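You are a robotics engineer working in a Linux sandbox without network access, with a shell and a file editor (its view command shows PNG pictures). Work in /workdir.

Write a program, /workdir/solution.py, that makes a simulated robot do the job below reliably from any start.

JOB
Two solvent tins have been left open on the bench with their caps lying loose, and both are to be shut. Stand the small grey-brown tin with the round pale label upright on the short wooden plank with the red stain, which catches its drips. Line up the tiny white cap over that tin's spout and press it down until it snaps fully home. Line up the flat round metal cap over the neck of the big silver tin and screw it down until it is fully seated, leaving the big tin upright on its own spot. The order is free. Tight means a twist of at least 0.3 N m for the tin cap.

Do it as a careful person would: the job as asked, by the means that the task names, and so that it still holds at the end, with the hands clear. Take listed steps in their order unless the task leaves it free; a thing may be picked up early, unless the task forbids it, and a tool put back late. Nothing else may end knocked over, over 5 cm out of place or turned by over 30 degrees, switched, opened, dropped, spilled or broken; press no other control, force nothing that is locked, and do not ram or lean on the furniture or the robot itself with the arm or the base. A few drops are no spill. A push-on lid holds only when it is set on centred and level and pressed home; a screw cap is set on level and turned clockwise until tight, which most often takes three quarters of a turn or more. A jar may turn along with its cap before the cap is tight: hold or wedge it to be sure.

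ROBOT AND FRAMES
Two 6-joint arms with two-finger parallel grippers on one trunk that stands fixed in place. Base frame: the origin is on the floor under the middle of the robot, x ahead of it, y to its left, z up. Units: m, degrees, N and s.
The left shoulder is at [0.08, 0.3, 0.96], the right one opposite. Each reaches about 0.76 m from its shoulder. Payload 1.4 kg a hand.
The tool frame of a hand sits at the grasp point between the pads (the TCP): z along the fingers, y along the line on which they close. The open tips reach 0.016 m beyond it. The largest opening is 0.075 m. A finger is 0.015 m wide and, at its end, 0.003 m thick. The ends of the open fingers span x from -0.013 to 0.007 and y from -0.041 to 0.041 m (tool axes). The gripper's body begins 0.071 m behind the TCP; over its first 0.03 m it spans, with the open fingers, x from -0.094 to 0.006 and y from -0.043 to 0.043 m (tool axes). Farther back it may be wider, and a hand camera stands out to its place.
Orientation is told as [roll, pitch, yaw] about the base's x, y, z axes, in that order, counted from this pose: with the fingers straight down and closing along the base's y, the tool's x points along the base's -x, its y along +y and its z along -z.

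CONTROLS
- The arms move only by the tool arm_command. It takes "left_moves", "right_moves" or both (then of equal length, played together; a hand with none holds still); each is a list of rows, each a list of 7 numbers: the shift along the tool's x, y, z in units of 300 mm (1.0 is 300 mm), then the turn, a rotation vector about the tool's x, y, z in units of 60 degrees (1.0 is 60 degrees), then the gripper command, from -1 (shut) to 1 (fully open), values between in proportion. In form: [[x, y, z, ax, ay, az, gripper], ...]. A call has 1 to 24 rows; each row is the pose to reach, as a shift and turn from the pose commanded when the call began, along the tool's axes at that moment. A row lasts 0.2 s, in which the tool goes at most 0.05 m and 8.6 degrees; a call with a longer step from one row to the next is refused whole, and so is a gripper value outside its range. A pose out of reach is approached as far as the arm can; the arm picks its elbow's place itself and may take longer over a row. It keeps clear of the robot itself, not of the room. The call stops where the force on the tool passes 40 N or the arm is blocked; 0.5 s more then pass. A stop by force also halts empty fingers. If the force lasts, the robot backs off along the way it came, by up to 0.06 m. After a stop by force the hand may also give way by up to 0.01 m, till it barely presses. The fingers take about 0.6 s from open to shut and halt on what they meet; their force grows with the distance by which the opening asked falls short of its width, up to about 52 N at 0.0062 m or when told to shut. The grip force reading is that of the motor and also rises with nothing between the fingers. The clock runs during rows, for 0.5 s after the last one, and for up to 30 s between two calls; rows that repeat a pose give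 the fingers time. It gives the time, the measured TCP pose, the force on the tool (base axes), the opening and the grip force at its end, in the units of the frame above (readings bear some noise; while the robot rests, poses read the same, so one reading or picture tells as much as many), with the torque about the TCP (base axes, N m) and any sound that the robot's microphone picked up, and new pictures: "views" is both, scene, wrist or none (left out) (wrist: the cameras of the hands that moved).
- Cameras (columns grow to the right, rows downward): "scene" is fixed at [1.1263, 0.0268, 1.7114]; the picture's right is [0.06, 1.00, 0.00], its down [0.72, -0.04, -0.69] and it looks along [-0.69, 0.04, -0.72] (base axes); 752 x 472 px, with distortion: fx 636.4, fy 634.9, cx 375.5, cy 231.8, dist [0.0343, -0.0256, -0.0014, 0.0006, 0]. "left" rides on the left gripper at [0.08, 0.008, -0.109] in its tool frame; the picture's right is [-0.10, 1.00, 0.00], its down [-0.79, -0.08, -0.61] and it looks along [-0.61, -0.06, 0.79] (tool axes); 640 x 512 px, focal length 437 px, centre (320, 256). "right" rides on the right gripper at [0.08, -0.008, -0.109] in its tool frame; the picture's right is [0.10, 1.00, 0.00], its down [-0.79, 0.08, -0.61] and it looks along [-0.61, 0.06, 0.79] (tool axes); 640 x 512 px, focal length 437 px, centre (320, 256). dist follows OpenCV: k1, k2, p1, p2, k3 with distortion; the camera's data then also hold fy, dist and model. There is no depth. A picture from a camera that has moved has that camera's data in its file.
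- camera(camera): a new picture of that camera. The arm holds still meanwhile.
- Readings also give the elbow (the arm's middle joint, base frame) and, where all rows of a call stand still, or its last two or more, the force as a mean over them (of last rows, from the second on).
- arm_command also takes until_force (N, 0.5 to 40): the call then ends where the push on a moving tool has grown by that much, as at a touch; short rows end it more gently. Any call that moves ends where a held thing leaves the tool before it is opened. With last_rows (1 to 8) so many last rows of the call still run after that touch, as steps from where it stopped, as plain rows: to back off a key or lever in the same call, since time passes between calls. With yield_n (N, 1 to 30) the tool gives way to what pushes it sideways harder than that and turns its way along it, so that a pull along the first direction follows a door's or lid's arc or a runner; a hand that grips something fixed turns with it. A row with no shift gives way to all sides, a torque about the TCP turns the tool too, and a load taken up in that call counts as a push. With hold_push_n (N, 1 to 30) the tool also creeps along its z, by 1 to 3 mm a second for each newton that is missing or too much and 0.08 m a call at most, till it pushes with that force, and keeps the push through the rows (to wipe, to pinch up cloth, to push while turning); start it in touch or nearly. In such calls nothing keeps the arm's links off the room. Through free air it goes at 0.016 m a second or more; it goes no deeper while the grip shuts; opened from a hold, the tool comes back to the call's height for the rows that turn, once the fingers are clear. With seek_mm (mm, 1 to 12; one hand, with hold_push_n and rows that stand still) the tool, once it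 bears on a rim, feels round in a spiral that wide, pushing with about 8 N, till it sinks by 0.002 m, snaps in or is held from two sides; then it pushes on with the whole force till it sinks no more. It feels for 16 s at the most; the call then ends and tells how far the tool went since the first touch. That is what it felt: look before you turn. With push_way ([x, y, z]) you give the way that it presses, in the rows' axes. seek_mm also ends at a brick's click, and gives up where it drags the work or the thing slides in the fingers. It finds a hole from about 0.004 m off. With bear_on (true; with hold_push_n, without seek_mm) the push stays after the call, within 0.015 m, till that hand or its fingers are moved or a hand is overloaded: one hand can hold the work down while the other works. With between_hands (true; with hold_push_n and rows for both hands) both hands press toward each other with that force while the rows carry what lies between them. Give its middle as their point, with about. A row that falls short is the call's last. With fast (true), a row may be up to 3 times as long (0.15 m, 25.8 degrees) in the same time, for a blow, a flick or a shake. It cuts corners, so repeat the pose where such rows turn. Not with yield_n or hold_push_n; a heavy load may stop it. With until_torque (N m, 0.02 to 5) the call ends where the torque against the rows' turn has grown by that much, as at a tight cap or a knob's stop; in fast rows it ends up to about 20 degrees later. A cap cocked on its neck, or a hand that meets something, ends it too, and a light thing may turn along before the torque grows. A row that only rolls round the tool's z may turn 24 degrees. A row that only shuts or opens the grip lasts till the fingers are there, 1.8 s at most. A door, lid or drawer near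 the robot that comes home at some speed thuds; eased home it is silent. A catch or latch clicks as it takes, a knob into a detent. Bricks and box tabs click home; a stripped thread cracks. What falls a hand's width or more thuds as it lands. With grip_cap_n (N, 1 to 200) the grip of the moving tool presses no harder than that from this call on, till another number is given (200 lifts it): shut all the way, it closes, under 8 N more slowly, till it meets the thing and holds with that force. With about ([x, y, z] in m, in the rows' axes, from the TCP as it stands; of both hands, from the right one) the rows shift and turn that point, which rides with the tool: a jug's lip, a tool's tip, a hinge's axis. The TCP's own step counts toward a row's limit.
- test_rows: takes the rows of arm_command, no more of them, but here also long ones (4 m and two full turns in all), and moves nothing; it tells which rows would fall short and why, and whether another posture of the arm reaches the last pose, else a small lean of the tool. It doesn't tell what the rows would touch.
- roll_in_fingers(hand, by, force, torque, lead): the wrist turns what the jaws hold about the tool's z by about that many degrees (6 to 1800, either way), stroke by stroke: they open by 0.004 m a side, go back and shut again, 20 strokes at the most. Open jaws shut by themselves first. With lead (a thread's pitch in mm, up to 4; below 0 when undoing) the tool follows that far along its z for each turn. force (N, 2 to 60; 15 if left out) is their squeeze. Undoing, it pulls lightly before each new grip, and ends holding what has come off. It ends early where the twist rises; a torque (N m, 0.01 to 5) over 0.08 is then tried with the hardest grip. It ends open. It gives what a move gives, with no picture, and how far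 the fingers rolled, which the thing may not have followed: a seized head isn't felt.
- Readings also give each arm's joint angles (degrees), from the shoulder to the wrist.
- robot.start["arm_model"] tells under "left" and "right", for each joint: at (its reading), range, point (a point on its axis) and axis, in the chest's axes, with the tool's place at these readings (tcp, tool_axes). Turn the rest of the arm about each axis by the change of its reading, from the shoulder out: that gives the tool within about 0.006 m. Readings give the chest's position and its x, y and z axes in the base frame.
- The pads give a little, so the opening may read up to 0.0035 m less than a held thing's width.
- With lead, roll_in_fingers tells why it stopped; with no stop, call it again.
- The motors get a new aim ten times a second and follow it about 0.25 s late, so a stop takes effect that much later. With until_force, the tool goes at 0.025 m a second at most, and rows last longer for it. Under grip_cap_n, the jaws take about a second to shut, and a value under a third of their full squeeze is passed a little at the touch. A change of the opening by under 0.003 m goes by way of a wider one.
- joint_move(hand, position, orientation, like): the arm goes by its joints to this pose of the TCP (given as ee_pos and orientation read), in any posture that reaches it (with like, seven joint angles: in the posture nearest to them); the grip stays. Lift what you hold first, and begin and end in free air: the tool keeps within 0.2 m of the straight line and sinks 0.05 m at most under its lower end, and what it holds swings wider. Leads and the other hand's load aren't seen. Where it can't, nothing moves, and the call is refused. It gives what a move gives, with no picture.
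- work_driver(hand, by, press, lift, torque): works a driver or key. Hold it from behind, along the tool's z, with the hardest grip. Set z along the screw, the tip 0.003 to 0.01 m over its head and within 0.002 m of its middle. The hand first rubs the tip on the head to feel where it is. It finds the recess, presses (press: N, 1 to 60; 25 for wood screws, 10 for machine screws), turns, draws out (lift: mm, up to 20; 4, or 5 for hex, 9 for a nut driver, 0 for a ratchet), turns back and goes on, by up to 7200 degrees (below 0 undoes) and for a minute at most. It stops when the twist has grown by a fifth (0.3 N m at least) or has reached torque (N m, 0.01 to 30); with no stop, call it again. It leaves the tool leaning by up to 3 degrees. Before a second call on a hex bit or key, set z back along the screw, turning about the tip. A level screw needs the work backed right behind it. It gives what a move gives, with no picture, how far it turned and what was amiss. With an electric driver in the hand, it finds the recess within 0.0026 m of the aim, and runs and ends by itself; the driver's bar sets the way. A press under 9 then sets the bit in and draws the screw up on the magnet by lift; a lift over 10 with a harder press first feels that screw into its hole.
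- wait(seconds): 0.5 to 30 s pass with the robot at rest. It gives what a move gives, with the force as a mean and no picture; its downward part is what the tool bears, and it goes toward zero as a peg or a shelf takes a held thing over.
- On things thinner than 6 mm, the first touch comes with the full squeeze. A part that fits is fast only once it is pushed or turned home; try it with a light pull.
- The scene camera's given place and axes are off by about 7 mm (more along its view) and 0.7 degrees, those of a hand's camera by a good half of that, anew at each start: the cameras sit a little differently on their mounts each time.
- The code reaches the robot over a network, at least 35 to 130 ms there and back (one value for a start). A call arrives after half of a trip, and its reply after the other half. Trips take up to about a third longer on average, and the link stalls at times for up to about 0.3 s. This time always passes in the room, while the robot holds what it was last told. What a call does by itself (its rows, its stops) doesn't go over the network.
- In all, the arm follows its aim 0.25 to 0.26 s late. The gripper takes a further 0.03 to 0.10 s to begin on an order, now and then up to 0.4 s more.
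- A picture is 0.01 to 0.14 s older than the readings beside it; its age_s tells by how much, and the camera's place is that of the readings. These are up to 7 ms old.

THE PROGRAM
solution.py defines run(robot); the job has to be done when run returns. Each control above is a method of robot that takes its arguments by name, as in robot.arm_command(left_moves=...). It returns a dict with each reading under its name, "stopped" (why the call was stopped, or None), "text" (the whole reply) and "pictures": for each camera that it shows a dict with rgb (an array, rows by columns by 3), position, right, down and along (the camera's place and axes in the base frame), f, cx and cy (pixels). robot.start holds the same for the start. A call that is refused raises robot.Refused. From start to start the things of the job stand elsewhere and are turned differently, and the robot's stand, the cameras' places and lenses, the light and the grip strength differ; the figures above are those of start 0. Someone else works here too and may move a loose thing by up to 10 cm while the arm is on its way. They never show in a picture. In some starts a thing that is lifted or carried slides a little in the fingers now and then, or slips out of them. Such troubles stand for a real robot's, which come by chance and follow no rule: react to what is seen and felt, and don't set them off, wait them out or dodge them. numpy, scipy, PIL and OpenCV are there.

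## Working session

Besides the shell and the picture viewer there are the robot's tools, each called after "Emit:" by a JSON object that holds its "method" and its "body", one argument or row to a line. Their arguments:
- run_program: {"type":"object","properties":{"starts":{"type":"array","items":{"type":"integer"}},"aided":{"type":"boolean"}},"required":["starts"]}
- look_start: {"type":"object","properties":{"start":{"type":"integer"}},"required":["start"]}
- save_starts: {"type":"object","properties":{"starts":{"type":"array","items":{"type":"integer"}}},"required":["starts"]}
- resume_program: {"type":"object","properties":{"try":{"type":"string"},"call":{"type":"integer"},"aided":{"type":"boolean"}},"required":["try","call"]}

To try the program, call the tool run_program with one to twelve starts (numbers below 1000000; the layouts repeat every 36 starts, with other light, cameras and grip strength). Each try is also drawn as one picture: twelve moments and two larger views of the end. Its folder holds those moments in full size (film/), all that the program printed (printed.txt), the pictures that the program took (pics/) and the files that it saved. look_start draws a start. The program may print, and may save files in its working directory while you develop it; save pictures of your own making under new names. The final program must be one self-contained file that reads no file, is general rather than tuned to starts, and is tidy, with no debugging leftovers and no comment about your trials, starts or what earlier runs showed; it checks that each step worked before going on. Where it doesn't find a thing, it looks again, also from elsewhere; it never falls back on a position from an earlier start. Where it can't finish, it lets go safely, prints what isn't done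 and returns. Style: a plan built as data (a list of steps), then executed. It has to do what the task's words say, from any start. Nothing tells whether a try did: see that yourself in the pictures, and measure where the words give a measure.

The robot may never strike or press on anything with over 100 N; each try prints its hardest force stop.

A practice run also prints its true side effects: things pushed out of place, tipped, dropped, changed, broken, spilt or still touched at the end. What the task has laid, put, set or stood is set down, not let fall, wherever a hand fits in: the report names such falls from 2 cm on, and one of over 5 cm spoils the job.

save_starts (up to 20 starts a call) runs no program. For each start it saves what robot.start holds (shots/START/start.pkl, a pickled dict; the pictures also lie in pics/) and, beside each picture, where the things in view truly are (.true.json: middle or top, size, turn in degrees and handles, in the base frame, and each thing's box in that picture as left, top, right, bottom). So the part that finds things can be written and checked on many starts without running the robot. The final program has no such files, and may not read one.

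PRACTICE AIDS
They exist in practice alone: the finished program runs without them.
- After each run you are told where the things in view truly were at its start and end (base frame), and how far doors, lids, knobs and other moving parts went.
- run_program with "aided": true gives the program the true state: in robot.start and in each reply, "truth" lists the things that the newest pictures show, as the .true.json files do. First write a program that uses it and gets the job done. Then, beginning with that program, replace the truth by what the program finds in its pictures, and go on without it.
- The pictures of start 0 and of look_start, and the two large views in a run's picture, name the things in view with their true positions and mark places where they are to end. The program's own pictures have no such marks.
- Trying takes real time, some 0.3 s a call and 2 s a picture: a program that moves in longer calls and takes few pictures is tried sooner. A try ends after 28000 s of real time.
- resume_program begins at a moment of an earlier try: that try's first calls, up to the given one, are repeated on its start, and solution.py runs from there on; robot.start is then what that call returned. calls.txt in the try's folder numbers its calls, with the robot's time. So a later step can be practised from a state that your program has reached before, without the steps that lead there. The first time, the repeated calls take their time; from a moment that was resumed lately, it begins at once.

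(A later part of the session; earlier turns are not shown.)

```bash
cd /workdir; cat src/a_geom.py src/c_view.py src/d_shapes.py
```

```text
import copy
from collections import Counter, namedtuple
from functools import partial
from itertools import product

import cv2
import numpy as np
from scipy.linalg import block_diag
from scipy.sparse import coo_matrix
from scipy.sparse.csgraph import connected_components
from scipy.spatial.transform import Rotation

# ---------------------------------------------------------------- geometry

UP = np.array([0.0, 0.0, 1.0])
FINGERS_DOWN = np.diag([-1.0, 1.0, -1.0])


def turn(vector):
    """Rotation matrix of a rotation vector in radians."""
    return cv2.Rodrigues(np.asarray(vector, float))[0]


def turn_of(rotation):
    """Rotation vector, in degrees, of a rotation matrix."""
    return Rotation.from_matrix(rotation).as_rotvec(degrees=True)


def rx(degrees):
    return turn([np.radians(degrees), 0, 0])


def ry(degrees):
    return turn([0, np.radians(degrees), 0])


def rz(degrees):
    return turn([0, 0, np.radians(degrees)])


def aim(yaw, pitch, roll=0.0):
    """Tool axes with the fingers raised by `pitch` from straight down, toward the bearing `yaw`."""
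    return rz(yaw) @ ry(-pitch) @ FINGERS_DOWN @ rz(roll)


def heading(yaw):
    return rz(yaw)[:, 0]


def bearing(vector):
    return float(np.degrees(np.arctan2(vector[1], vector[0])))


def wrap(angle, period=360.0):
    return (angle + period / 2) % period - period / 2


def unit(vectors):
    return vectors / np.maximum(np.linalg.norm(vectors, axis=-1, keepdims=True), 1e-12)


def skew(v):
    return np.cross(np.eye(3), v[..., None, :])


# ---------------------------------------------------------------- arm kinematics

SIDE = {"left": 1, "right": -1}
UPPER_ARM, FOREARM, FOREARM_BEND, WRIST = 0.264, 0.2522, 13.76, 0.0743
TCP_FROM_WRIST = np.array([0.044, 0.0, 0.166])
JOINT_LOW = np.array([-120, -85, 27, -85, -84, -114])
JOINT_HIGH = np.array([120, 112, 172, 86, 84, 114])


def arm_root(hand):
    return np.array([0.06, 0.3 * SIDE[hand], 0.96])


def forward(hand, q):
    """TCP place, tool axes, joint points and joint axes for six joint angles in degrees."""
    swing, pitch = rz(q[0]), q[1] + q[2] + q[3]
    links = [[0, 0, 0], [0.02, 0, 0], UPPER_ARM * ry(q[1])[:, 2],
             FOREARM * ry(q[1] + q[2] - FOREARM_BEND)[:, 2], WRIST * ry(pitch)[:, 2], [0, 0, 0]]
    points = arm_root(hand) + np.cumsum(links, axis=0) @ swing.T
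    wrist = swing @ ry(pitch - 180)
    axes = wrist @ rx(q[4]) @ FINGERS_DOWN @ rz(q[5])
    joint_axes = np.array([UP, swing[:, 1], swing[:, 1], swing[:, 1], wrist[:, 0], axes[:, 2]])
    return points[5] + axes @ TCP_FROM_WRIST, axes, points, joint_axes


def inverse(hand, place, axes):
    """The elbow-up joint angles for a tool pose; out of reach they lie beyond the joints' ranges."""
    wrist = np.asarray(place) - axes @ TCP_FROM_WRIST - arm_root(hand)
    swing = bearing(wrist)
    local = rz(-swing) @ axes
    side = np.degrees(np.arcsin(np.clip(local[1, 2], -1, 1)))
    pitch = wrap(np.degrees(np.arctan2(local[0, 2], local[2, 2])) - 120) + 120
    out = np.hypot(wrist[0], wrist[1]) - 0.02 - WRIST * np.sin(np.radians(pitch))
    up = wrist[2] - WRIST * np.cos(np.radians(pitch))
    cosine = (out ** 2 + up ** 2 - UPPER_ARM ** 2 - FOREARM ** 2) / (2 * UPPER_ARM * FOREARM)
    bend = np.arccos(np.clip(cosine, -1, 1))
    shoulder = np.degrees(np.arctan2(out, up) - np.arctan2(FOREARM * np.sin(bend), UPPER_ARM + FOREARM * cosine))
    elbow = np.degrees(bend) + FOREARM_BEND
    roll = bearing(((ry(pitch - 180) @ rx(side) @ FINGERS_DOWN).T @ local)[:, 0])
    return np.array([swing, shoulder, elbow, pitch - shoulder - elbow, side, roll])


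def margin(q):
    """Degrees left to the nearest end of a joint's range."""
    return float(min((q - JOINT_LOW).min(), (JOINT_HIGH - q).min()))


def jacobian(hand, q, point):
    """Shift of a point on the hand and turn of the hand for a radian at each joint (6 x 6)."""
    _, _, points, axes = forward(hand, q)
    return np.vstack([np.cross(axes, point - points).T, axes.T])


def gravity_torques(hand, q):
    _, tool, points, axes = forward(hand, q)
    masses = [(1, 1.5, (points[1] + points[2]) / 2), (2, 1.0, (points[2] + points[3]) / 2),
              (3, 0.8, points[4]), (5, 0.7, points[4] + 0.06 * tool[:, 2])]
    return np.array([sum(axes[j] @ np.cross(at - points[j], -9.8 * mass * UP)
                         for link, mass, at in masses if link >= j) for j in range(6)])


# ---------------------------------------------------------------- pictures

# Cross-sections of a finger in the tool frame: z, the span in x, the thickness.
FINGER_SECTIONS = [(0.0165, -0.012, 0.005, 0.003), (-0.015, -0.036, 0.007, 0.009), (-0.065, -0.09, 0.007, 0.03)]
FINGER = [np.array([[x, y, z] for z, back, front, thick in FINGER_SECTIONS[k:k + 2]
                    for x in (back, front) for y in (-0.0003, thick)]) for k in (0, 1)]
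GRIPPER_BODY = np.array([[x, y, z] for x in (-0.095, 0.007) for y in (-0.06, 0.06) for z in (-0.064, -0.08)])
TIP = np.array([0.0065, 0.0, 0.0145])  # the corner of the fingertips that is lowest when they are pitched
PAD = np.array([0.002, 0.0, 0.010])  # a point well inside the pads, next to that corner


def finger_parts(opening, side):
    return [(part + [0, opening / 2, 0]) * [1, side, 1] for part in FINGER]


class View:
    """A picture of a hand's camera with the readings that place it."""

    def __init__(self, hand, picture, q, slack, opening):
        self.hand, self.q, self.slack, self.opening = hand, q, slack, opening
        self.rgb = np.ascontiguousarray(picture["rgb"], np.uint8)
        self.f = picture["f"]
        self.centre = np.array([picture["cx"], picture["cy"]]) - 0.5
        self.eye = self.axes = self.tcp = self.tool_axes = self.free = None
        self._features = self._slopes = None

    def mask_fingers(self, mount):
        """Mark the pixels that the own gripper leaves free."""
        self.free = np.ones(self.rgb.shape[:2], np.uint8)
        for part in finger_parts(self.opening, 1) + finger_parts(self.opening, -1) + [GRIPPER_BODY]:
            local = (part - mount[0]) @ mount[1]
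            self.cover(local[:, :2] / local[:, 2:] * self.f + self.centre)

    def cover(self, pixels):
        cv2.fillConvexPoly(self.free, cv2.convexHull(np.int32(np.round(np.clip(pixels, -9999, 9999)))), 0)

    def behind(self, solids):
        """The same picture without the parts that some solids, each given by its corners, hide."""
        self.slopes()
        view = copy.copy(self)
        view.free = self.free.copy()
        for corners in solids:
            view.cover(self.project(corners)[0])
        return view

    def whole(self):
        """The same picture with the own fingers left in."""
        view = self.behind([])
        view.free[:] = 1
        return view

    def project(self, points):
        local = (points - self.eye) @ self.axes
        return local[..., :2] / np.maximum(local[..., 2:], 1e-3) * self.f + self.centre, local[..., 2]

    def shows(self, pixels):
        height, width = self.free.shape
        return (pixels[..., 0] > 2) & (pixels[..., 0] < width - 3) & (pixels[..., 1] > 2) & (pixels[..., 1] < height - 3)

    def features(self):
        if self._features is None:
            grey = cv2.cvtColor(self.rgb, cv2.COLOR_RGB2GRAY)
            clear = cv2.erode(self.free, np.ones((25, 25), np.uint8))
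            spots, descriptors = cv2.SIFT_create(1400, contrastThreshold=0.02).detectAndCompute(grey, clear)
            if descriptors is None:
                descriptors = np.zeros((0, 128), np.float32)
            rays = (np.array([spot.pt for spot in spots]).reshape(-1, 2) - 0.25 - self.centre) / self.f
            self._features = rays, np.sqrt(descriptors / np.maximum(descriptors.sum(1, keepdims=True), 1))
        return self._features

    def clear(self, pixels):
        """Whether pixels lie in the picture and beside the own fingers."""
        inside = self.shows(pixels)
        columns, rows = np.int32(pixels * inside[..., None]).T
        return inside & (self.free[rows, columns].T > 0)

    def slopes(self):
        """Change of each colour per pixel, to the right and downward."""
        if self._slopes is None:
            smooth = cv2.GaussianBlur(np.float32(self.rgb), (0, 0), 0.6)
            self._slopes = np.dstack([cv2.Scharr(smooth, -1, dx, 1 - dx) / 32 for dx in (1, 0)])
        return self._slopes


# ---------------------------------------------------------------- shapes

class Box:
    def __init__(self, length, width, bottom, top):
        self.top, self.middle = top, np.array([0, 0, (bottom + top) / 2])
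        self.half = np.array([length, width, top - bottom]) / 2
        samples = [(np.roll([run, a, b], axis), np.eye(3)[axis]) for axis in range(3) for a in (-1, 1) for b in (-1, 1)
                   for run in np.linspace(-0.85, 0.85, min(int(self.half[axis] / 0.004), 12))]
        self.points = self.middle + self.half * np.array([point for point, _ in samples])
        self.tangents = np.array([tangent for _, tangent in samples])

    def depth(self, points):
        """How far points lie inside."""
        return (self.half - np.abs(points - self.middle)).min(-1)

    def edges(self, eye):
        return self.points, self.tangents


class Round:
    def __init__(self, diameter, bottom, top, offset=0.0):
        self.top, self.middle = top, np.array([offset, 0, (bottom + top) / 2])
        self.radius, self.half_height = diameter / 2, (top - bottom) / 2

    def depth(self, points):
        local = points - self.middle
        return np.minimum(self.radius - np.hypot(local[..., 0], local[..., 1]), self.half_height - np.abs(local[..., 2]))

    def edges(self, eye):
        to_eye = eye - self.middle
        graze = np.arccos(self.radius / max(np.hypot(*to_eye[:2]), self.radius))
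        angles = np.radians(bearing(to_eye)) + np.r_[np.tile(np.arange(0.5, 20) * np.pi / 10, 2), np.repeat([-graze, graze], 6)]
        heights = np.r_[np.repeat([-1, 1], 20), np.tile(np.linspace(-0.7, 0.7, 6), 2)]
        points = np.c_[self.radius * np.cos(angles), self.radius * np.sin(angles), self.half_height * heights]
        tangents = np.c_[-np.sin(angles), np.cos(angles), 0 * angles]
        tangents[40:] = UP
        return self.middle + points, tangents


class Thing:
    """Solid parts, placed by the middle of their foot and three axes."""

    def __init__(self, name, parts, place=np.zeros(3), axes=np.eye(3)):
        self.name, self.parts, self.place, self.axes = name, parts, np.array(place, float), axes
        self.support = 0.0  # the share of its outline that the pictures bear out

    def at(self, place, axes=None):
        return Thing(self.name, self.parts, place, self.axes if axes is None else axes)

    def point(self, local):
        return self.place + np.asarray(local) @ self.axes.T

    def depth(self, points):
        local = (points - self.place) @ self.axes
        return np.max([part.depth(local) for part in self.parts], axis=0)

    def hides(self, points, eye, steps=0.0007 * 2.0 ** np.arange(8)):
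        return (self.depth(points[:, None] + unit(eye - points)[:, None] * steps[:, None]) > 0.0001).any(1)

    def outline(self, eye):
        """Points and directions of the edges that can be seen from a place."""
        edges = [part.edges((eye - self.place) @ self.axes) for part in self.parts]
        points = self.point(np.vstack([points for points, _ in edges]))
        seen = ~self.hides(points, eye)
        return points[seen], np.vstack([tangents for _, tangents in edges])[seen] @ self.axes.T


def edge_table(view, points, tangents, reach):
    """For edge points in clear view: the points, their shift in pixels for a metre of movement,
    and how much the picture looks like an edge at each pixel across them."""
    pixels, depth = view.project(points)
    clear = view.clear(pixels) & (depth > 0.05)
    points, pixels, depth = points[clear], pixels[clear], depth[clear]
    if not len(points):
        return points, points, np.zeros((0, 2 * reach + 1))
    along = unit(view.project(points + 0.001 * tangents[clear])[0] - pixels)
    across = along[:, ::-1] * [1, -1]
    grid = np.float32(pixels[:, None] + across[:, None] * np.arange(-reach, reach + 1)[:, None])
    slope = cv2.remap(view.slopes(), grid, None, cv2.INTER_LINEAR).reshape(len(points), -1, 2, 3)
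    square = [(np.einsum("nk,nmkc->nmc", way, slope) ** 2).sum(-1) for way in (across, along)]
    rate = np.c_[across * view.f, -((pixels - view.centre) * across).sum(1)] / depth[:, None] @ view.axes.T
    return points, rate, np.sqrt(np.maximum(square[0] - 2 * square[1], 0))


def fit_pose(thing, views, freedom, reaches=(6, 4, 2, 2), spread=None):
    """Move a thing so that its outline lies on the edges in the pictures.
    `freedom` has a row for each way it may move: a shift, then a turn about its foot."""
    freedom = np.asarray(freedom, float)
    gone = np.zeros(len(freedom))
    prior = np.diag(np.broadcast_to(0.02 if spread is None else spread, len(freedom)) ** -2.0)
    for reach in reaches:
        rates, tables = [], []
        for view in views:
            points, rate, table = edge_table(view, *thing.outline(view.eye), reach + 1)
            rates.append(np.c_[rate, np.cross(points - thing.place, rate)] @ freedom.T)
            tables.append(table)
        rate, table = np.vstack(rates), np.vstack(tables)
        before, middle, after = table[:, :-2], table[:, 1:-1], table[:, 2:]
        offsets = np.arange(-reach, reach + 1) + np.clip((after - before) / (2 * (2 * middle - before - after) + 1e-6), -1, 1)
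        strength = (middle >= before) * (middle > after) * middle ** 2 / (middle ** 2 + 12 ** 2)
        change = np.zeros(len(freedom))
        for width in np.geomspace(reach, reach / 2.5, 6):
            miss = offsets - (rate @ change)[:, None]
            weight = strength * np.exp(-0.5 * (miss / width) ** 2)
            weight /= weight.sum(1, keepdims=True) + 0.3
            normal = (rate * weight.sum(1)[:, None]).T @ rate + prior
            change = np.linalg.solve(normal, rate.T @ (weight * offsets).sum(1) - prior @ gone)
        gone += change
        move = change @ freedom
        thing = thing.at(thing.place + move[:3], turn(move[3:]) @ thing.axes)
    thing.support = float(weight.sum() / max(len(weight), 20))
    return thing


def across_sight(view, point):
    """The level and the upright direction across the line of sight to a point."""
    sight = unit(point - view.eye)
    level = unit(np.cross(UP, sight))
    return np.array([level, np.cross(sight, level)])


def match(thing, view, reach):
    """Shift a thing across the line of sight, sideways and up or down by up to the two lengths in `reach`,
    to where its outline suits a picture best."""
    points, tangents = thing.outline(view.eye)
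    pixels, depths = view.project(points)
    shown = view.shows(pixels) & (depths > 0.05)
    if shown.sum() < 10:
        return thing.at(thing.place)
    points, tangents, pixels = points[shown], tangents[shown], pixels[shown]
    along = unit(view.project(points + 0.001 * tangents)[0] - pixels)
    centre, ways = points.mean(0), across_sight(view, points.mean(0))
    middle, depth = view.project(centre)
    steps = [np.linspace(-far, far, 2 * int(far * view.f / depth + 1) + 1) for far in reach]
    shifts = np.stack(np.meshgrid(*steps), -1).reshape(-1, 2) @ ways
    grid = np.float32(pixels[:, None] + view.project(centre + shifts)[0] - middle)
    slope = cv2.remap(view.slopes(), grid, None, cv2.INTER_LINEAR).reshape(len(points), -1, 2, 3)
    square = [(np.einsum("nk,nmkc->nmc", way, slope) ** 2).sum(-1) for way in (along[:, ::-1] * [1, -1], along)]
    strength, clear = np.maximum(square[0] - 2 * square[1], 0), view.clear(grid)
    score = (clear * strength / (strength + square[1] + 8 ** 2)).sum(0) / np.maximum(clear.sum(0), 16)
    best = np.argmax(score * (1 - 0.15 * ((shifts @ ways.T / reach) ** 2).sum(1)))
    found = fit_pose(thing.at(thing.place + shifts[best]), [view], np.c_[ways, np.zeros((2, 3))], (2, 2), 0.001)
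    found.support = float(score[best])
    return found
```

```bash
cd /workdir; cat src/b_calib.py src/d_things.py
```

```text
# ---------------------------------------------------------------- self-calibration

CAMERA_PLACE = {"left": np.array([0.080, 0.0076, -0.109]), "right": np.array([0.0805, -0.008, -0.109])}
CAMERA_AXES = {hand: Rotation.from_matrix(np.array([[-0.10 * s, 1.0, 0.0], [-0.787, -0.079 * s, -0.612],
                                                    [-0.609, -0.061 * s, 0.790]]).T).as_matrix()
               for hand, s in SIDE.items()}
FLEX = np.array([0.0, 0.043, 0.04, 0.25, 0.85, 0.0])  # degrees per N m of the arm's own weight
BACKLASH = np.array([0.14, 0.02, 0.01, 0.01, 0.07, 0.04])
# Expected size of each unknown of an arm: joint offsets (degrees), the camera's shift (mm) and turn (degrees),
# the root's shift (mm) and lean (degrees).
ERROR_SPREAD = np.r_[1.0, 0.5, 0.6, 2.5, 2.0, 2.5, [3.0] * 3, [0.3] * 3, 8.0, 8.0, 4.0, 0.5, 0.5]
JITTER = np.array([0.0003] * 3 + [0.0008] * 3)  # what is left over in a single picture (m, radians)
BENCH_REGION = ((0.35, 0.85), (-0.55, 0.55))


class Calibration:
    """Errors of the joint readings and camera mounts, found from how the room shifts between pictures."""

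    def __init__(self):
        self.errors = {hand: np.zeros(len(ERROR_SPREAD)) for hand in SIDE}
        self.bench = None
        self.landmarks = np.zeros((0, 3))
        self.descriptors = np.zeros((0, 128), np.float32)

    def joint_error(self, hand, q, slack):
        return self.errors[hand][:6] + FLEX * gravity_torques(hand, q) - BACKLASH * slack

    def mount(self, hand):
        errors = self.errors[hand]
        return CAMERA_PLACE[hand] + errors[6:9] / 1000, turn(np.radians(errors[9:12])) @ CAMERA_AXES[hand]

    def root(self, hand):
        errors = self.errors[hand]
        return arm_root(hand) + errors[12:15] / 1000, turn(np.radians([*errors[15:], 0]))

    def true_pose(self, hand, q, slack):
        place, axes = forward(hand, q + self.joint_error(hand, q, slack))[:2]
        root, lean = self.root(hand)
        return root + lean @ (place - arm_root(hand)), lean @ axes

    def joints_for(self, hand, pose, slack=0.0):
        """What the joints read when the tool truly has this pose."""
        root, lean = self.root(hand)
        q = inverse(hand, arm_root(hand) + (pose[0] - root) @ lean, lean.T @ pose[1])
        return q - self.joint_error(hand, q, slack)

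    def place_view(self, view, nudge=np.zeros(6)):
        """Set the camera and tool poses of a picture; returns how they change with the arm's unknowns."""
        place, axes = self.true_pose(view.hand, view.q, view.slack)
        offset, mount_axes = self.mount(view.hand)
        view.eye = place + axes @ offset + nudge[:3]
        view.tool_axes = turn(nudge[3:]) @ axes
        view.axes = view.tool_axes @ mount_axes
        view.tcp = view.eye - view.tool_axes @ offset
        by_lean = np.vstack([-skew(view.eye - arm_root(view.hand)), np.eye(3)])[:, :2]
        return np.hstack([np.radians(jacobian(view.hand, view.q + self.errors[view.hand][:6], view.eye)),
                          block_diag(axes / 1000, np.radians(axes)), np.eye(6, 3) / 1000, np.radians(by_lean)])

    def fit(self, views):
        """Bundle adjustment over all the pictures, with the bench top held level."""
        seen_in, track, rays, descriptors = match_views(views)
        count, each = len(views), len(ERROR_SPREAD)
        if len(track) < 30 * count:
            return False
        spread = np.r_[ERROR_SPREAD, ERROR_SPREAD, np.tile(JITTER, count), 0.02]
        unknowns = np.zeros(len(spread))
        points, level = None, None
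        for step in range(16):
            self.errors = {"left": unknowns[:each], "right": unknowns[each:2 * each]}
            chain = np.hstack([np.zeros((6 * count, 2 * each)), np.eye(6 * count), np.zeros((6 * count, 1))])
            for i, view in enumerate(views):
                first = 0 if view.hand == "left" else each
                chain[6 * i:6 * i + 6, first:first + each] = self.place_view(view, unknowns[2 * each + 6 * i:][:6])
            eyes = np.array([view.eye for view in views])[seen_in]
            axes = np.array([view.axes for view in views])[seen_in]
            if step in (0, 3, 6):
                points = triangulate(eyes, np.einsum("nij,nj->ni", axes, np.c_[rays, np.ones(len(rays))]), track)
            miss, by_point, by_camera = reproject(points[track], eyes, axes, rays)
            weight = 4 / (1 + (miss ** 2).sum(1) / max(0.7, 30 * 0.5 ** step) ** 2)
            by_unknown = by_camera @ chain.reshape(count, 6, -1)[seen_in]
            gather = coo_matrix((weight, (track, np.arange(len(track))))).tocsr()
            turned = by_point.transpose(0, 2, 1)
            own = (gather @ (turned @ by_point).reshape(-1, 9)).reshape(-1, 3, 3) + 10 * np.eye(3)
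            pull = gather @ np.einsum("nij,nj->ni", turned, miss)
            cross = (gather @ (turned @ by_unknown).reshape(len(track), -1)).reshape(len(points), 3, -1)
            flat = (by_unknown * np.sqrt(weight)[:, None, None]).reshape(-1, len(spread))
            normal = flat.T @ flat + np.diag(spread ** -2)
            slope = flat.T @ (miss * np.sqrt(weight)[:, None]).ravel() + unknowns / spread ** 2
            if step >= 9:
                near = in_region(points, BENCH_REGION)
                level = densest(points[near, 2]) if level is None else level
                height = points[:, 2] - level - unknowns[-1]
                hold = near / 0.002 ** 2 / (1 + (height / 0.0015) ** 2) ** 2
                own[:, 2, 2] += hold
                pull[:, 2] += hold * height
                cross[:, 2, -1] -= hold
                normal[-1, -1] += hold.sum()
                slope[-1] -= hold @ height
            own = np.linalg.inv(own)
            reduced = (own @ cross).reshape(-1, len(spread))
            change = -np.linalg.solve(normal - cross.reshape(-1, len(spread)).T @ reduced,
                                      slope - reduced.T @ pull.ravel())
            unknowns = unknowns + change
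            points = points - np.einsum("nij,nj->ni", own, pull + cross @ change)
        good = np.linalg.norm(miss, axis=1) < 1.0
        good &= (np.bincount(track, good)[track] >= 3) & (np.trace(own, axis1=1, axis2=2)[track] < 0.01 ** 2)
        for view in views:
            view.mask_fingers(self.mount(view.hand))
        self.bench = level + unknowns[-1]
        self.landmarks, self.descriptors = points[track[good]], descriptors[good]
        return good.sum() > 20 * count

    def register(self, view):
        """Place a new picture by the joint readings, then trim its pose to the landmarks that it shows."""
        self.place_view(view)
        view.mask_fingers(self.mount(view.hand))
        if not len(self.landmarks):
            return
        rays, descriptors = view.features()
        pixels, depth = view.project(self.landmarks)
        visible = np.where((depth > 0.08) & view.shows(pixels))[0]
        if len(visible) < 20 or len(rays) < 20:
            return
        likeness = descriptors @ self.descriptors[visible].T
        best = visible[likeness.argmax(1)]
        sure = (likeness.max(1) > 0.9) & (np.linalg.norm(pixels[best] - view.centre - rays * view.f, axis=1) < 12)
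        points, rays, nudge = self.landmarks[best[sure]], rays[sure], np.zeros(6)
        spread = JITTER * [2, 2, 2, 3, 3, 3]
        for scale in (6, 3, 1.5, 1, 1) if len(points) >= 12 else ():
            miss, _, by_camera = reproject(points, view.eye[None], view.axes[None], rays)
            weight = 1 / (1 + (miss ** 2).sum(1) / scale ** 2) ** 2
            normal = np.einsum("n,nij,nik->jk", weight, by_camera, by_camera) + np.diag(spread ** -2)
            nudge -= np.linalg.solve(normal, np.einsum("n,nij,ni->j", weight, by_camera, miss) + nudge / spread ** 2)
            self.place_view(view, nudge)


def in_region(points, region):
    (x0, x1), (y0, y1) = region
    return (points[:, 0] > x0) & (points[:, 0] < x1) & (points[:, 1] > y0) & (points[:, 1] < y1)


def densest(values, width=0.004):
    values = np.sort(values)
    start = np.argmax(np.searchsorted(values, values + width) - np.arange(len(values)))
    return values[start] + width / 2


def triangulate(eyes, directions, track):
    directions = unit(directions)
    across = np.eye(3) - directions[:, :, None] * directions[:, None, :]
    normal, right = np.zeros((track.max() + 1, 3, 3)), np.zeros((track.max() + 1, 3, 1))
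    np.add.at(normal, track, across)
    np.add.at(right, track, across @ eyes[:, :, None])
    return np.linalg.solve(normal + 1e-9 * np.eye(3), right)[:, :, 0]


def reproject(points, eyes, axes, rays, focal=437.0):
    """Pixel error of each sighting, and its change with the point and with the camera's shift and turn."""
    sight = points - eyes
    local = (sight[:, None, :] @ axes)[:, 0]
    depth = np.maximum(local[:, 2:], 0.05)
    lens = np.concatenate([np.tile(np.eye(2), (len(local), 1, 1)), -(local[:, :2] / depth)[:, :, None]], axis=2)
    by_point = (focal / depth)[:, :, None] * lens @ axes.transpose(0, 2, 1)
    return (local[:, :2] / depth - rays) * focal, by_point, np.concatenate([-by_point, by_point @ skew(sight)], axis=2)


def match_views(views):
    """Features seen in three or more pictures: picture number, track number, ray and descriptor of each sighting."""
    features = [view.features() for view in views]
    first = np.cumsum([0] + [len(rays) for rays, _ in features])
    links = [np.zeros((0, 2), int)]
    for i, (rays, descriptors) in enumerate(features):
        for j, (other_rays, other_descriptors) in enumerate(features[:i]):
            if views[i].axes[:, 2] @ views[j].axes[:, 2] < 0.45 or min(len(rays), len(other_rays)) < 20:
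                continue
            likeness = descriptors @ other_descriptors.T
            rows, best = np.arange(len(rays)), likeness.argmax(1)
            top = likeness[rows, best]
            mutual = likeness.max(0)[best] <= top
            likeness[rows, best] = 0
            sure = np.where(mutual & (1 - top < 0.64 * (1 - likeness.max(1))))[0]
            if len(sure) < 15:
                continue
            agree = cv2.findEssentialMat(rays[sure], other_rays[best[sure]], np.eye(3),
                                         cv2.USAC_FAST, 0.999, 1 / views[i].f)[1]
            if agree is not None and np.count_nonzero(agree) >= 15:
                sure = sure[agree.ravel() > 0]
                links.append(np.c_[first[i] + sure, first[j] + best[sure]])
    links = np.vstack(links)
    label = connected_components(coo_matrix((np.ones(len(links)), links.T), (first[-1],) * 2), False)[1]
    seen_in = np.repeat(np.arange(len(views)), np.diff(first))
    sightings = np.bincount(label)
    pictures = np.bincount(np.unique(np.c_[label, seen_in], axis=0)[:, 0])
    keep = ((sightings >= 3) & (sightings == pictures))[label]
    return (seen_in[keep], np.unique(label[keep], return_inverse=True)[1],
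            np.vstack([rays for rays, _ in features])[keep], np.vstack([d for _, d in features])[keep])


# ---------------------------------------------------------------- the things of the job

# Each tin's own x runs along its broad side; the big tin's neck lies toward +x.
BIG_TOP, NECK_TOP, NECK_OFFSET, NECK_WIDTH = 0.1755, 0.186, 0.025, 0.0255
SMALL_TOP, SPOUT_TOP, SPOUT_WIDTH = 0.1115, 0.1245, 0.008
PLANK_TOP = 0.02
THINGS = {thing.name: thing for thing in [
    Thing("big tin", [Box(0.095, 0.053, BIG_TOP - 0.003, BIG_TOP), Box(0.089, 0.047, 0.003, BIG_TOP - 0.002),
                      Box(0.095, 0.053, 0, 0.003), Round(NECK_WIDTH, BIG_TOP, NECK_TOP, NECK_OFFSET)]),
    Thing("small tin", [Box(0.046, 0.0295, SMALL_TOP - 0.003, SMALL_TOP), Box(0.042, 0.0255, 0, SMALL_TOP - 0.003),
                        Round(SPOUT_WIDTH, SMALL_TOP, SPOUT_TOP)]),
    Thing("plank", [Box(0.16, 0.07, 0, PLANK_TOP)]),
    Thing("metal cap", [Round(0.031, 0.0005, 0.0113)]),
    Thing("white cap", [Round(0.013, 0.0004, 0.0158)])]}
TIN_OF = {"white cap": "small tin", "metal cap": "big tin"}
SEAT_HEIGHT = {"white cap": 0.0005, "metal cap": 0.003}  # of a cap's foot over its tin's top
SLIDE = np.eye(6)[[0, 1, 2]]
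SLIDE_AND_SPIN = np.vstack([SLIDE, [0, 0, 0, 0, 0, 10]])
CELL = 0.0015
WORK_REGION = ((0.34, 0.88), (-0.5, 0.58))


def from_above(view, height, region):
    """A picture redrawn on a level plane, with x along its rows, and the cells that it covers."""
    (x0, x1), (y0, y1) = region
    size = int((x1 - x0) / CELL), int((y1 - y0) / CELL)
    lens = np.array([[view.f, 0, view.centre[0]], [0, view.f, view.centre[1]], [0, 0, 1]])
    warp = lens @ view.axes.T @ np.c_[[CELL, 0, 0], [0, CELL, 0], [x0, y0, height] - view.eye]
    plan = cv2.warpPerspective(cv2.GaussianBlur(view.rgb, (0, 0), 0.7), warp, size,
                               flags=cv2.WARP_INVERSE_MAP | cv2.INTER_LINEAR)
    seen = cv2.erode(cv2.warpPerspective(view.free, warp, size, flags=cv2.WARP_INVERSE_MAP), np.ones((5, 5)))
    ahead = np.add.outer(warp[2, 1] * np.arange(size[1]), warp[2, 0] * np.arange(size[0])) + warp[2, 2] > 0.05
    return plan, seen * (ahead & (view.eye[2] > height + 0.04))


def edge_plan(views, height, region):
    """Seen from above, the directions of the edges that all pictures agree on at one height."""
    total, count = np.float32(0), np.float32(1)
    for view in views:
        plan, seen = from_above(view, height, region)
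        dx, dy = (cv2.Scharr(plan, cv2.CV_32F, k, 1 - k, scale=1 / 32) for k in (1, 0))
        xx, yy, xy = (cv2.transform(square, np.ones((1, 3))) for square in (dx * dx, dy * dy, dx * dy))
        total = total + cv2.merge([xx - yy, 2 * xy]) * (seen / (xx + yy + 8 ** 2))[..., None]
        count = count + seen
    return total / count[..., None]


def bench_edge(views, height):
    """The x of the bench's front edge: where the dark floor ends in the pictures taken farthest out."""
    region, steps, count = ((0.25, 0.70), (-0.5, 0.5)), 0, 40
    for view in sorted(views, key=lambda view: -view.eye[0])[:len(views) // 3]:
        plan, seen = from_above(view, height, region)
        light, seen = np.log(plan[..., 0] + 20.0), seen[:, 8:] * seen[:, :-8]
        steps = steps + (np.clip(light[:, 8:] - light[:, :-8], -0.5, 0.5) * seen).sum(0)
        count = count + seen.sum(0)
    first = np.argmax(steps / count)
    line = edge_plan(views, height, region)[..., 0].mean(0)
    return region[0][0] + CELL * (first + np.argmax(line[first:first + 18]))


def top_outline(part, yaw):
    """The rim of a part's top face as pairs of an edge direction and the points that have it."""
    if isinstance(part, Round):
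        return [(angle, part.radius * np.array([heading(angle), -heading(angle)])) for angle in range(0, 180, 15)]
    ends = np.array([[side, run, 0] for side in (-1, 1) for run in np.linspace(-0.9, 0.9, 10)])
    return [(yaw, ends * part.half @ rz(yaw).T), (yaw + 90, ends[:, [1, 0, 2]] * part.half @ rz(yaw).T)]


def candidates(thing, views, foot, region, count):
    """The places where the top face of a thing standing at the height `foot` matches best."""
    part, pad = thing.parts[0], 64
    plan = cv2.GaussianBlur(edge_plan(views, foot + part.top, region), (0, 0), 0.7)
    rows, columns = plan.shape[:2]
    plan = cv2.copyMakeBorder(plan, pad, pad, pad, pad, cv2.BORDER_CONSTANT)
    best, best_yaw = np.full((rows, columns), -1, np.float32), np.zeros((rows, columns))
    for yaw in [0] if isinstance(part, Round) else np.arange(0, 180, 180 / int(part.half[0] / 0.002 + 10)):
        outline, score = top_outline(part, yaw), np.zeros((rows, columns), np.float32)
        for angle, points in outline:
            layer = cv2.transform(plan, heading(2 * angle)[None, :2] / len(outline) / len(points))
            for column, row in np.int32(np.round(points[:, :2] / CELL)) + pad:
                score += layer[row:row + rows, column:column + columns]
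        best_yaw[score > best] = yaw
        best = np.maximum(best, score)
    found = []
    for _ in range(count):
        _, score, _, (column, row) = cv2.minMaxLoc(best)
        found.append(thing.at([region[0][0] + column * CELL, region[1][0] + row * CELL, foot], rz(best_yaw[row, column])))
        found[-1].score = score
        cv2.circle(best, (column, row), 8, -1, -1)
    return found


def best_of(fits):
    return max(fits, key=lambda fit: fit.support)


def refit(thing, views):
    return fit_pose(thing, views, SLIDE if isinstance(thing.parts[0], Round) else SLIDE_AND_SPIN, spread=0.005)


def locate(name, views, foot, region):
    """The best fit of a thing standing at the height `foot` within a region."""
    return best_of(refit(guess, views) for guess in candidates(THINGS[name], views, foot, region, 4))


def around(thing, reach):
    return [(middle - reach, middle + reach) for middle in thing.place[:2]]


def mouth_of(tin):
    """A tin's neck or spout as a thing of its own, placed by the middle of its top."""
    part = tin.parts[-1]
    return Thing("mouth", [Round(2 * part.radius, -2 * part.half_height, 0)],
                 tin.point([part.middle[0], 0, part.top]), tin.axes)


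def seated(name, tin):
    """A cap where it sits on its tin."""
    return THINGS[name].at(tin.point([tin.parts[-1].middle[0], 0, tin.parts[0].top + SEAT_HEIGHT[name]]))


def find_things(views, bench, expected):
    """Each thing that the pictures show, by its name. It is looked for everywhere, and closely where it is expected."""
    found = {name: locate(name, views, bench, WORK_REGION) for name in THINGS}
    for name, thing in expected.items():
        found[name] = best_of([found[name], refit(thing, views)])
    plank, tin = found["plank"], found["big tin"]

    def neck_support(tin):
        return max(fit_pose(part, views, SLIDE, (4, 2), 0.002).support for part in (mouth_of(tin), seated("metal cap", tin)))

    found["big tin"] = fit_pose(max(tin, tin.at(tin.place, rz(180) @ tin.axes), key=neck_support), views, SLIDE_AND_SPIN, (3, 2))
    found["small tin"] = best_of([found["small tin"], locate("small tin", views, bench + PLANK_TOP, around(plank, 0.09))])
    for name, tin_name in TIN_OF.items():
        found[name] = best_of([found[name], locate(name, views, bench + PLANK_TOP, around(plank, 0.09)),
                               fit_pose(seated(name, found[tin_name]), views, SLIDE, (4, 2, 2), 0.003)])
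    return {name: thing for name, thing in found.items() if thing.support > (0.42 if name in TIN_OF else 0.3)}
```

```bash
cd /workdir; cat dev/hooks.py dev/d.py dev/off.py dev/summ.py dev/mock.py dev/t44.py dev/sub.py dev/lib.py
```

```text
# ---- dev hooks
import sys, traceback
JOB=[None]
def _n(): return JOB[0].rig.robot.n if JOB[0] else 0
def P(*a): print(f"{_n()}[{JOB[0].rig.robot.last['t']:.0f}]",*a,flush=True)
def _wrap(owner,name,before=None,after=None):
    f=owner[name] if isinstance(owner,dict) else getattr(owner,name)
    def g(*a,**k):
        if before: before(*a,**k)
        r=f(*a,**k)
        if after: after(r,*a,**k)
        return r
    g.__name__=name
    if isinstance(owner,dict): owner[name]=g
    else: setattr(owner,name,g)
def mm(x): return (np.asarray(x)*1000).round(1)
def pitch_of(R): return round(float(np.degrees(np.arccos(-R[2,2]))))
def tpack(t): return None if t is None else (t.name,t.place,t.axes)
def tun(t): return None if t is None else THINGS[t[0]].at(t[1],t[2])
def _look(v,arm):
    j=JOB[0]; v.n=_n(); d=vdump(v); d['things']={n:tpack(t) for n,t in j.things.items()}; d['arms']={a.hand:(a.pose(),a.opening,tpack(a.held)) for a in j.arms}; d['truth']=j.rig.robot.last.get('truth'); d['caller']=sys._getframe(2).f_code.co_name
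    d['state']=jstate(j)
    pickle.dump(d,open(f'v{v.n:03d}_{arm.hand}.pkl','wb'))
NOPNG=False
def jsave(job):
    pickle.dump(dict(start=job.rig.robot.start,cal=job.rig.calibration.__dict__),open('base.pkl','wb')) if not os.path.exists('base.pkl') else None
    pickle.dump(dict(state=jstate(job)),open(f'job{_n()}.pkl','wb'))
def jstate(job):
    return dict(n=_n(),arms={a.hand:{k:(tpack(v) if k=='held' else v) for k,v in a.__dict__.items() if k!='rig'} for a in job.arms},
           things={n:tpack(t) for n,t in job.things.items()},job={k:(tpack(v) if k=='spot' else v) for k,v in job.__dict__.items() if k not in('rig','arms','things')})
def jload(robot,path):
    d=pickle.load(open('/workdir/runs/'+path,'rb')); d=d if 'cal' in d else d['state']|pickle.load(open('/workdir/runs/'+os.path.dirname(path)+'/base.pkl','rb')); spy=Spy(robot,d['n']); spy.start=d['start']; job=Job(spy); job.rig.calibration.__dict__.update(d['cal'])
    for a in job.arms: a.__dict__.update(d['arms'][a.hand]); a.held=tun(a.held)
    job.things={n:tun(t) for n,t in d['things'].items()}; job.__dict__.update(d['job']); job.spot=tun(job.spot); return job
def truth_line(*names):
    j=JOB[0]; return ' '.join(f"{n}:{[v for k,v in (tr(j.rig,n) or {}).items()]}" for n in names if tr(j.rig,n))
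G=globals()
_wrap(Job,'__init__',after=lambda r,j,robot: JOB.__setitem__(0,j))
_wrap(Arm,'look',after=_look)
_wrap(Room,'look_round',after=lambda r,j: P('FOUND bench',round(j.bench or 0,4),'edge',round(j.edge or 0,3),'; '.join(f"{n} {mm(t.place).round()} {bearing(t.axes[:,0]):.0f} s{t.support:.2f}" for n,t in j.things.items())))
_wrap(G,'match',after=lambda r,t,v,reach: P('    match',v.hand[0],getattr(v,'n',0),t.name,mm(across_sight(v,t.place)@(r.place-t.place)),f's{r.support:.2f}'))
_wrap(G,'move_in',before=lambda j,a,n,p: P('move_in',a.hand,n,mm(p[0]).round(),'yaw',round(yaw_of(p)),'pitch',pitch_of(p[1]),'margin',round(margin(a.joints_for(p)))))
_wrap(G,'grasp',after=lambda r,a,n: P('  grasp',n,a.opening,'dp',mm(a.pose()[0]-a.goal[0])))
_wrap(G,'cap_offset',after=lambda r,j,a,*x: P('  OFFSET',mm(r@rz(yaw_of(a.goal))),'dp',mm((a.pose()[0]-a.goal[0])@rz(yaw_of(a.goal))),'roll',round(float(np.degrees(a.goal[1][2,1])),1),truth_line('spout cap' if a.held.name=='white cap' else 'tin cap')))
_wrap(G,'choose_stroke',after=lambda r,*a: P('  stroke',r))
_wrap(G,'release',before=lambda j,a,*x: P('  release',a.hand))
_wrap(G,'slide_big_tin',before=lambda j,t: P('SLIDE to',mm(t.place).round(),round(bearing(t.axes[:,0]))))
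_wrap(Room,'watch',after=lambda r,j,a,p,s: P('  watch',a.hand,mm(a.goal[0]).round(),'yaw',round(yaw_of(a.goal)),'pitch',pitch_of(a.goal[1])))
def _follow(r,a,path,speed=.5,free=True,force=0.,keep=None):
    if force or not free: P('    ~',a.hand[0],'F',force,'yaw',round(yaw_of(a.goal)),'dp',mm(a.pose()[0]-a.goal[0]),'dR',turn_of(a.pose()[1]@a.goal[1].T).round(1),'T',a.twist,'w',a.opening,'f',a.rig.robot.last[a.hand+'_contact_force'])
_wrap(Arm,'follow',after=_follow)
_wrap(Arm,'press',after=lambda r,a,f: P('    press',f,mm(a.pose()[0]-a.goal[0])))
def _step(s):
    def act(job): jsave(job); P('STEP',s.name); s.action(job)
    return s._replace(action=act)
PLAN=[_step(s) for s in PLAN]
_run=run
def run(robot):
    so=sys.stdout; sys.stdout=open('log.txt','w')
    try:
        if RESUME: G.get('experiment',carry_out)(jload(robot,RESUME))
        else: _run(Spy(robot))
    except BaseException: traceback.print_exc(file=sys.stdout); raise
    finally:
        sys.stdout.close(); sys.stdout=so
        print('\n'.join(l.strip()[:130] for l in open('log.txt') if l.startswith(('Trouble','Not done','Cannot'))))
RESUME=None


import pickle, os, time
np.set_printoptions(precision=2,suppress=True,linewidth=200)
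def vdump(v):
    return {k:x for k,x in v.__dict__.items() if k in ('hand','q','slack','opening','f','centre','eye','axes','tcp','tool_axes')}|{'png':cv2.imencode('.png',v.rgb)[1]}
def vload(d):
    v=View(d['hand'],dict(rgb=cv2.imdecode(d['png'],1),f=d['f'],cx=d['centre'][0]+.5,cy=d['centre'][1]+.5),d['q'],d['slack'],d['opening'])
    for k in ('eye','axes','tcp','tool_axes'): setattr(v,k,d[k])
    o=(v.eye-v.tcp)@v.tool_axes; v.mask_fingers((o,v.tool_axes.T@v.axes))
    return v
class Spy:
    """counts calls, keeps last reply"""
    def __init__(s,robot,n=0): s.r=robot; s.n=n; s.start=robot.start; s.last=dict(robot.start); s.Refused=robot.Refused
    def __getattr__(s,name):
        def f(**kw):
            o=getattr(s.r,name)(**kw); s.n+=1; s.last.update(o)
            for l in o.get('text','').split('\n'):
                if any(w in l.lower() for w in ('sound','heard','click','thud','micro')): print('   >>',s.n,l)
            return o
        return f
def tr(rig,name):
    t=rig.robot.last.get('truth') or []
    for x in (t['things'] if isinstance(t,dict) else t):
        if x['name']==name: return {k:v for k,v in x.items() if k not in('name','box','size')}
# offline job loader: J('029_start417/job189.pkl')
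exec(open('/workdir/dev/lib.py').read())
def tun(t): return None if t is None else THINGS[t[0]].at(t[1],t[2])
def J(path):
    d=pickle.load(open('/workdir/runs/'+path,'rb'))['state']|pickle.load(open('/workdir/runs/'+os.path.dirname(path)+'/base.pkl','rb'))
    class R: start=d['start']
    job=Job(R); job.rig.calibration.__dict__.update(d['cal'])
    for a in job.arms: a.__dict__.update(d['arms'][a.hand]); a.held=tun(a.held)
    job.things={n:tun(t) for n,t in d['things'].items()}; job.__dict__.update(d['job']); job.spot=tun(job.spot); return job
import sys,re,glob
for run in sorted(glob.glob(f'/workdir/runs/{sys.argv[1]}_*')):
    L=open(run+'/log.txt').read().split('\n'); out=[]; step=None; S={}
    for l in L:
        if 'STEP' in l: step=l.split('STEP ')[1]; S.setdefault(step,[]).append([])
        elif step: S[step][-1].append(l)
    for step,tries in S.items():
        for t in tries:
            T='\n'.join(t); k=step.split()[0]
            if k in('press','set'):
                o=re.findall(r'OFFSET',T); pl=len(re.findall(r'~ . F 0.0',T))
                sn=re.search(r'heard: snap\n.*press (\d+)',T)
                out.append(f"{k}:{len(o)}o/{pl-(2 if k=='press' else 2)}pl"+(f"/snap{sn[1]}" if sn else ''))
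            if k=='stand':
                m=re.search(r'plank \[.*\n.*~ . F 0.0 .* dp \[ *(\S+) +(\S+) +([-\d.]+)',T); out.append('stand:'+(f'{m[1]},{m[3]}' if m else '?'))
            if k=='screw':
                x=re.findall(r'F 4 yaw (\S+) .* T (\S+) w',T); y=[float(a) for a,b in x]; out.append(f"screw:{len(re.findall('grasp metal',T))}x T{' '.join(b.lstrip('0') for a,b in x[-7:])} max-free {sorted([float(b) for a,b in x[:-10]])[-1:] }")
            if k in('bring','lay','leave'): out.append(k)
            if 'Trouble' in T: out.append('!')
    print(run.split('start')[-1],' '.join(out))
exec(open('/workdir/dev/lib.py').read())
import traceback
L=pickle.load(open('/workdir/dev/layouts.pkl','rb')); start=pickle.load(open('/workdir/shots/0/start.pkl','rb'))
class R0: start=start; Refused=KeyError
LOG=[]; ST={}
def play(s,cmds,**o):
    for a,p in cmds.items():
        a.command=p[-1]; a.q=a.joints_for(a.goal); a.slack=np.zeros(6); ST['rows']+=len(p); ST['m']=min(ST['m'],min(margin(q) for q in p))
        if a.grip>-1: a.opening=(a.grip+1)/2*WIDEST
    s.sounds.append('heard: snap')
Rig.play=play; Arm.anchor=lambda s,q:None
def grasp(a,n): a.grip=-1; a.opening=GRIPS[n].width; ST['turn0']=yaw_of(a.goal)
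Room.confirm=lambda s,a,n,strict=1:np.zeros(3)
def lr(s): s.rest()
Room.look_round=lr
def cap_offset(job,arm): return arm.carried().place-mouth_of(job.things[TIN_OF[arm.held.name]]).place
_f=Arm.follow
def follow(s,path,speed=.5,free=True,force=0.,keep=NO_JOINTS):
    y=yaw_of(s.goal); _f(s,path,speed,False,force,keep)
    if force>0 and s.held is None and s.grip<0: ST['turn']+=y-yaw_of(s.goal); s.twist=max(0.05,(ST['turn']-260)*.02)
    else: s.twist=0
Arm.follow=follow
def pit(R): return round(float(np.degrees(np.arccos(-R[2,2]))))
_m=move_in
def move_in(j,a,n,p): LOG.append(f"{a.hand[0]}:{n[0]}{n.split()[-1][0]} y{round(yaw_of(p))} p{pit(p[1])}"+(f" h{p[0][2]-.9:.2f}" if 'tin' in n else '')); _m(j,a,n,p)
_c=choose_stroke
def choose_stroke(*a): r=_c(*a); LOG.append(f"st{r[1]}/{r[2]}"); return r
_w=Room.watch
def watch(j,a,p,s):
    _w(j,a,p,s); e=a.goal[0]+a.goal[1]@CAMERA_PLACE[a.hand]; u=unit((p-e)*[1,1,0]); r=(p-e)@a.goal[1]@CAMERA_AXES[a.hand]; assert r[1]<0; LOG.append(f"w{np.linalg.norm(p-e):.2f}/{np.degrees(np.arccos(abs(u@s))):.0f}")
Room.watch=watch
_s=slide_big_tin
def slide_big_tin(j,t): LOG.append(f"SLIDE{((t.place-j.things['big tin'].place)[:2]*100).round()}{bearing(t.axes[:,0]):.0f}"); _s(j,t)
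def make(n,dx,move=None):
    b,pl=L[n]; b=b+[dx,0]; job=Job(R0); job.bench=.9; job.edge=b[0]-.15
    job.things={k:THINGS[k].at([*(b+o),.9],rz(-90)) for k,o in {'big tin':[0,0],'metal cap':[-.06,.1],'small tin':[-.02,.2],'white cap':[-.07,.27]}.items()}
    job.things['plank']=THINGS['plank'].at([pl[0][0]+dx,pl[0][1],.9],rz(pl[1]))
    if move: job.things[move[0]].place+=move[1]
    job.spot=job.things['big tin']
    for a in job.arms: a.goal=mirrored(a.hand,*REST); a.q=a.command=a.joints_for(a.goal); a.twist=0
    return job
def sim(n,dx,move=None):
    LOG.clear(); ST.update(rows=0,m=99,turn=0); job=make(n,dx,move); t=time.time(); import io,contextlib; o=io.StringIO()
    try:
        with contextlib.redirect_stdout(o): carry_out(job)
    except Exception: LOG.append(traceback.format_exc()[-400:])
    nd=[s.name[:14] for s in PLAN if not s.done(job)]
    return not nd and not o.getvalue(),f"{n} {dx:+.2f} {move or ''} {' '.join(LOG)} |m{ST['m']:.0f} {time.time()-t:.0f}s {'NOT DONE '+str(nd) if nd else ''} {set(l.split(': ')[-1] for l in o.getvalue().splitlines()) or ''}"
if __name__=='__main__':
    for n in eval(sys.argv[1]):
        for dx in eval(sys.argv[2]): print(sim(n,dx)[1],flush=True)
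exec(open('/workdir/dev/off.py').read())
import re
def why(job,spare):
    tin=job.things['big tin']; then=job.supposing(seated('metal cap',tin)); arm,holder=hands_for_screwing(then); out=[]
    for skew_by,height,pitch,end in product((10,),(.125,.11),(70,78,85),(-1,)):
        off=wrap(bearing(-end*tin.axes[:,0])-outward(holder,tin.place)); yaw=outward(holder,tin.place)+off-np.clip(off,-skew_by,skew_by)
        p=holder.goal=pinch(tin.point([.024*end,0,height]),yaw,pitch); holder.opening=.052
        st=max(len(cap_poses(then,arm,'metal cap',s,(40+spare,10-1.5*spare))) for s in range(45,90,5))
        q=holder.joints_for(p); j=np.argmin(np.minimum(q-JOINT_LOW,JOINT_HIGH-q))+1
        out.append(f"h{height} p{pitch} m{margin(q):.0f}j{j}/{margin(holder.joints_for(standoff(job,p))):.0f} g{job.gap(holder,p,.075,['big tin'])*1000:.0f}/{then.gap(holder,p,.075,['big tin'])*1000:.0f} st{st}")
    return ' | '.join(out)
for r in ('417','372','388','424'):
    L=open(f'/workdir/runs/029_start{r}/log.txt').read()
    for n,s in re.findall(r'(\d+)\[\d+\] STEP (bring|set|screw)',L):
        job=J(f'029_start{r}/job{n}.pkl'); t=job.things['big tin']; print(r,n,s,(t.place*1000).round()[:2],round(bearing(t.axes[:,0])),why(job,5))
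for n in (97,99,107,117): 
    f=glob.glob(f'/workdir/runs/029_start445/v{n:03d}_*')
    if f: a=pickle.load(open(f[0],'rb'))['state']['arms']['left']; print(n,a['lag'].round(2).tolist(),a['way'],(a['command']-a['q']).round(2),a['q'].round())
def sub(f,a,b):
    f='/workdir/'+f; s=open(f).read(); assert s.count(a)==1,(f,s.count(a),a); open(f,'w').write(s.replace(a,b))
def subdef(f,name,new):
    """replace a top-level def or a method by its name"""
    import re
    f='/workdir/'+f; s=open(f).read(); m=re.search(r'^( *)def '+name+r'\(.*?(?=\n+(?:\1(?:def |class |@)|\S)|\n*\Z)',s,re.S|re.M); assert m,name
    open(f,'w').write(s[:m.start()]+new.strip('\n')+s[m.end():])
import glob,pickle,time,sys,json,os
for _f in sorted(glob.glob('/workdir/src/[a-w]_*.py')): exec(compile(open(_f).read(),_f,'exec'))
np.set_printoptions(precision=2,suppress=True,linewidth=200)
def rpy_to_R(o): return rz(o[2])@ry(o[1])@rx(o[0])@FINGERS_DOWN
def mk(d,prev=None):
    h=d['cam']; q=inverse(h,np.array(d[h+'_ee_pos']),rpy_to_R(d[h+'_orientation']))
    return View(h,d['pic'],q,np.tanh((inverse(h,*d['cmd'][h])-q)/0.1),d[h+'_grip_width'])
def tile(ims,cols,out='/workdir/pics/a.png'):
    ims=list(ims)
    while len(ims)%cols: ims.append(ims[0]*0)
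    cv2.imwrite(out,np.vstack([np.hstack(ims[i:i+cols]) for i in range(0,len(ims),cols)]))
exec(open('/workdir/dev/d.py').read())
def loadrun(run):
    D,cd=pickle.load(open(run+'/cal.pkl','rb')); c=Calibration(); c.__dict__.update(cd); n=int(run.split('start')[-1])%36; T={}
    for f in glob.glob(f'/workdir/shots/{n}/pics/*.true.json'):
        for t in json.load(open(f))['things']: T[t['name']]=t
    OFF={'thinner tin':[0,0],'tin cap':[-.06,.1],'naphtha tin':[-.02,.2],'spout cap':[-.07,.27]}
    for k in OFF:
        if k in T: b=np.array(T[k]['centre'][:2])-OFF[k]
    for k in OFF: T.setdefault(k,dict(centre=[*(b+OFF[k]),.9],yaw=-90))
    return [vload(d) for d in D],c,T
def crop(v,things,centre,size,out=240,gamma=1.0,dots=True):
    c,d=v.project(np.asarray(centre,float))
    if d<0.05 or not v.shows(c): return None
    sc=out/(size*v.f/d); up=v.project(np.asarray(centre)+[0,0,.01])[0]-c; up/=np.linalg.norm(up); A=sc*np.array([[-up[1],up[0]],[-up[0],-up[1]]])
    M=np.c_[A,out/2-A@c]; im=cv2.warpAffine(np.uint8(255*(v.rgb[:,:,::-1]/255)**gamma),M,(out,out),flags=cv2.INTER_CUBIC)
    for th in things if dots else []:
        p=v.project(th.outline(v.eye)[0])[0]
        for x,ok in zip(p@A.T+M[:,2],v.clear(p)): cv2.circle(im,np.int32(x*8),8,(0,255,0) if ok else (0,0,255),-1,cv2.LINE_AA,3)
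    return im
NM={'big tin':'thinner tin','small tin':'naphtha tin','plank':'finish test plank','metal cap':'tin cap','white cap':'spout cap'}
```

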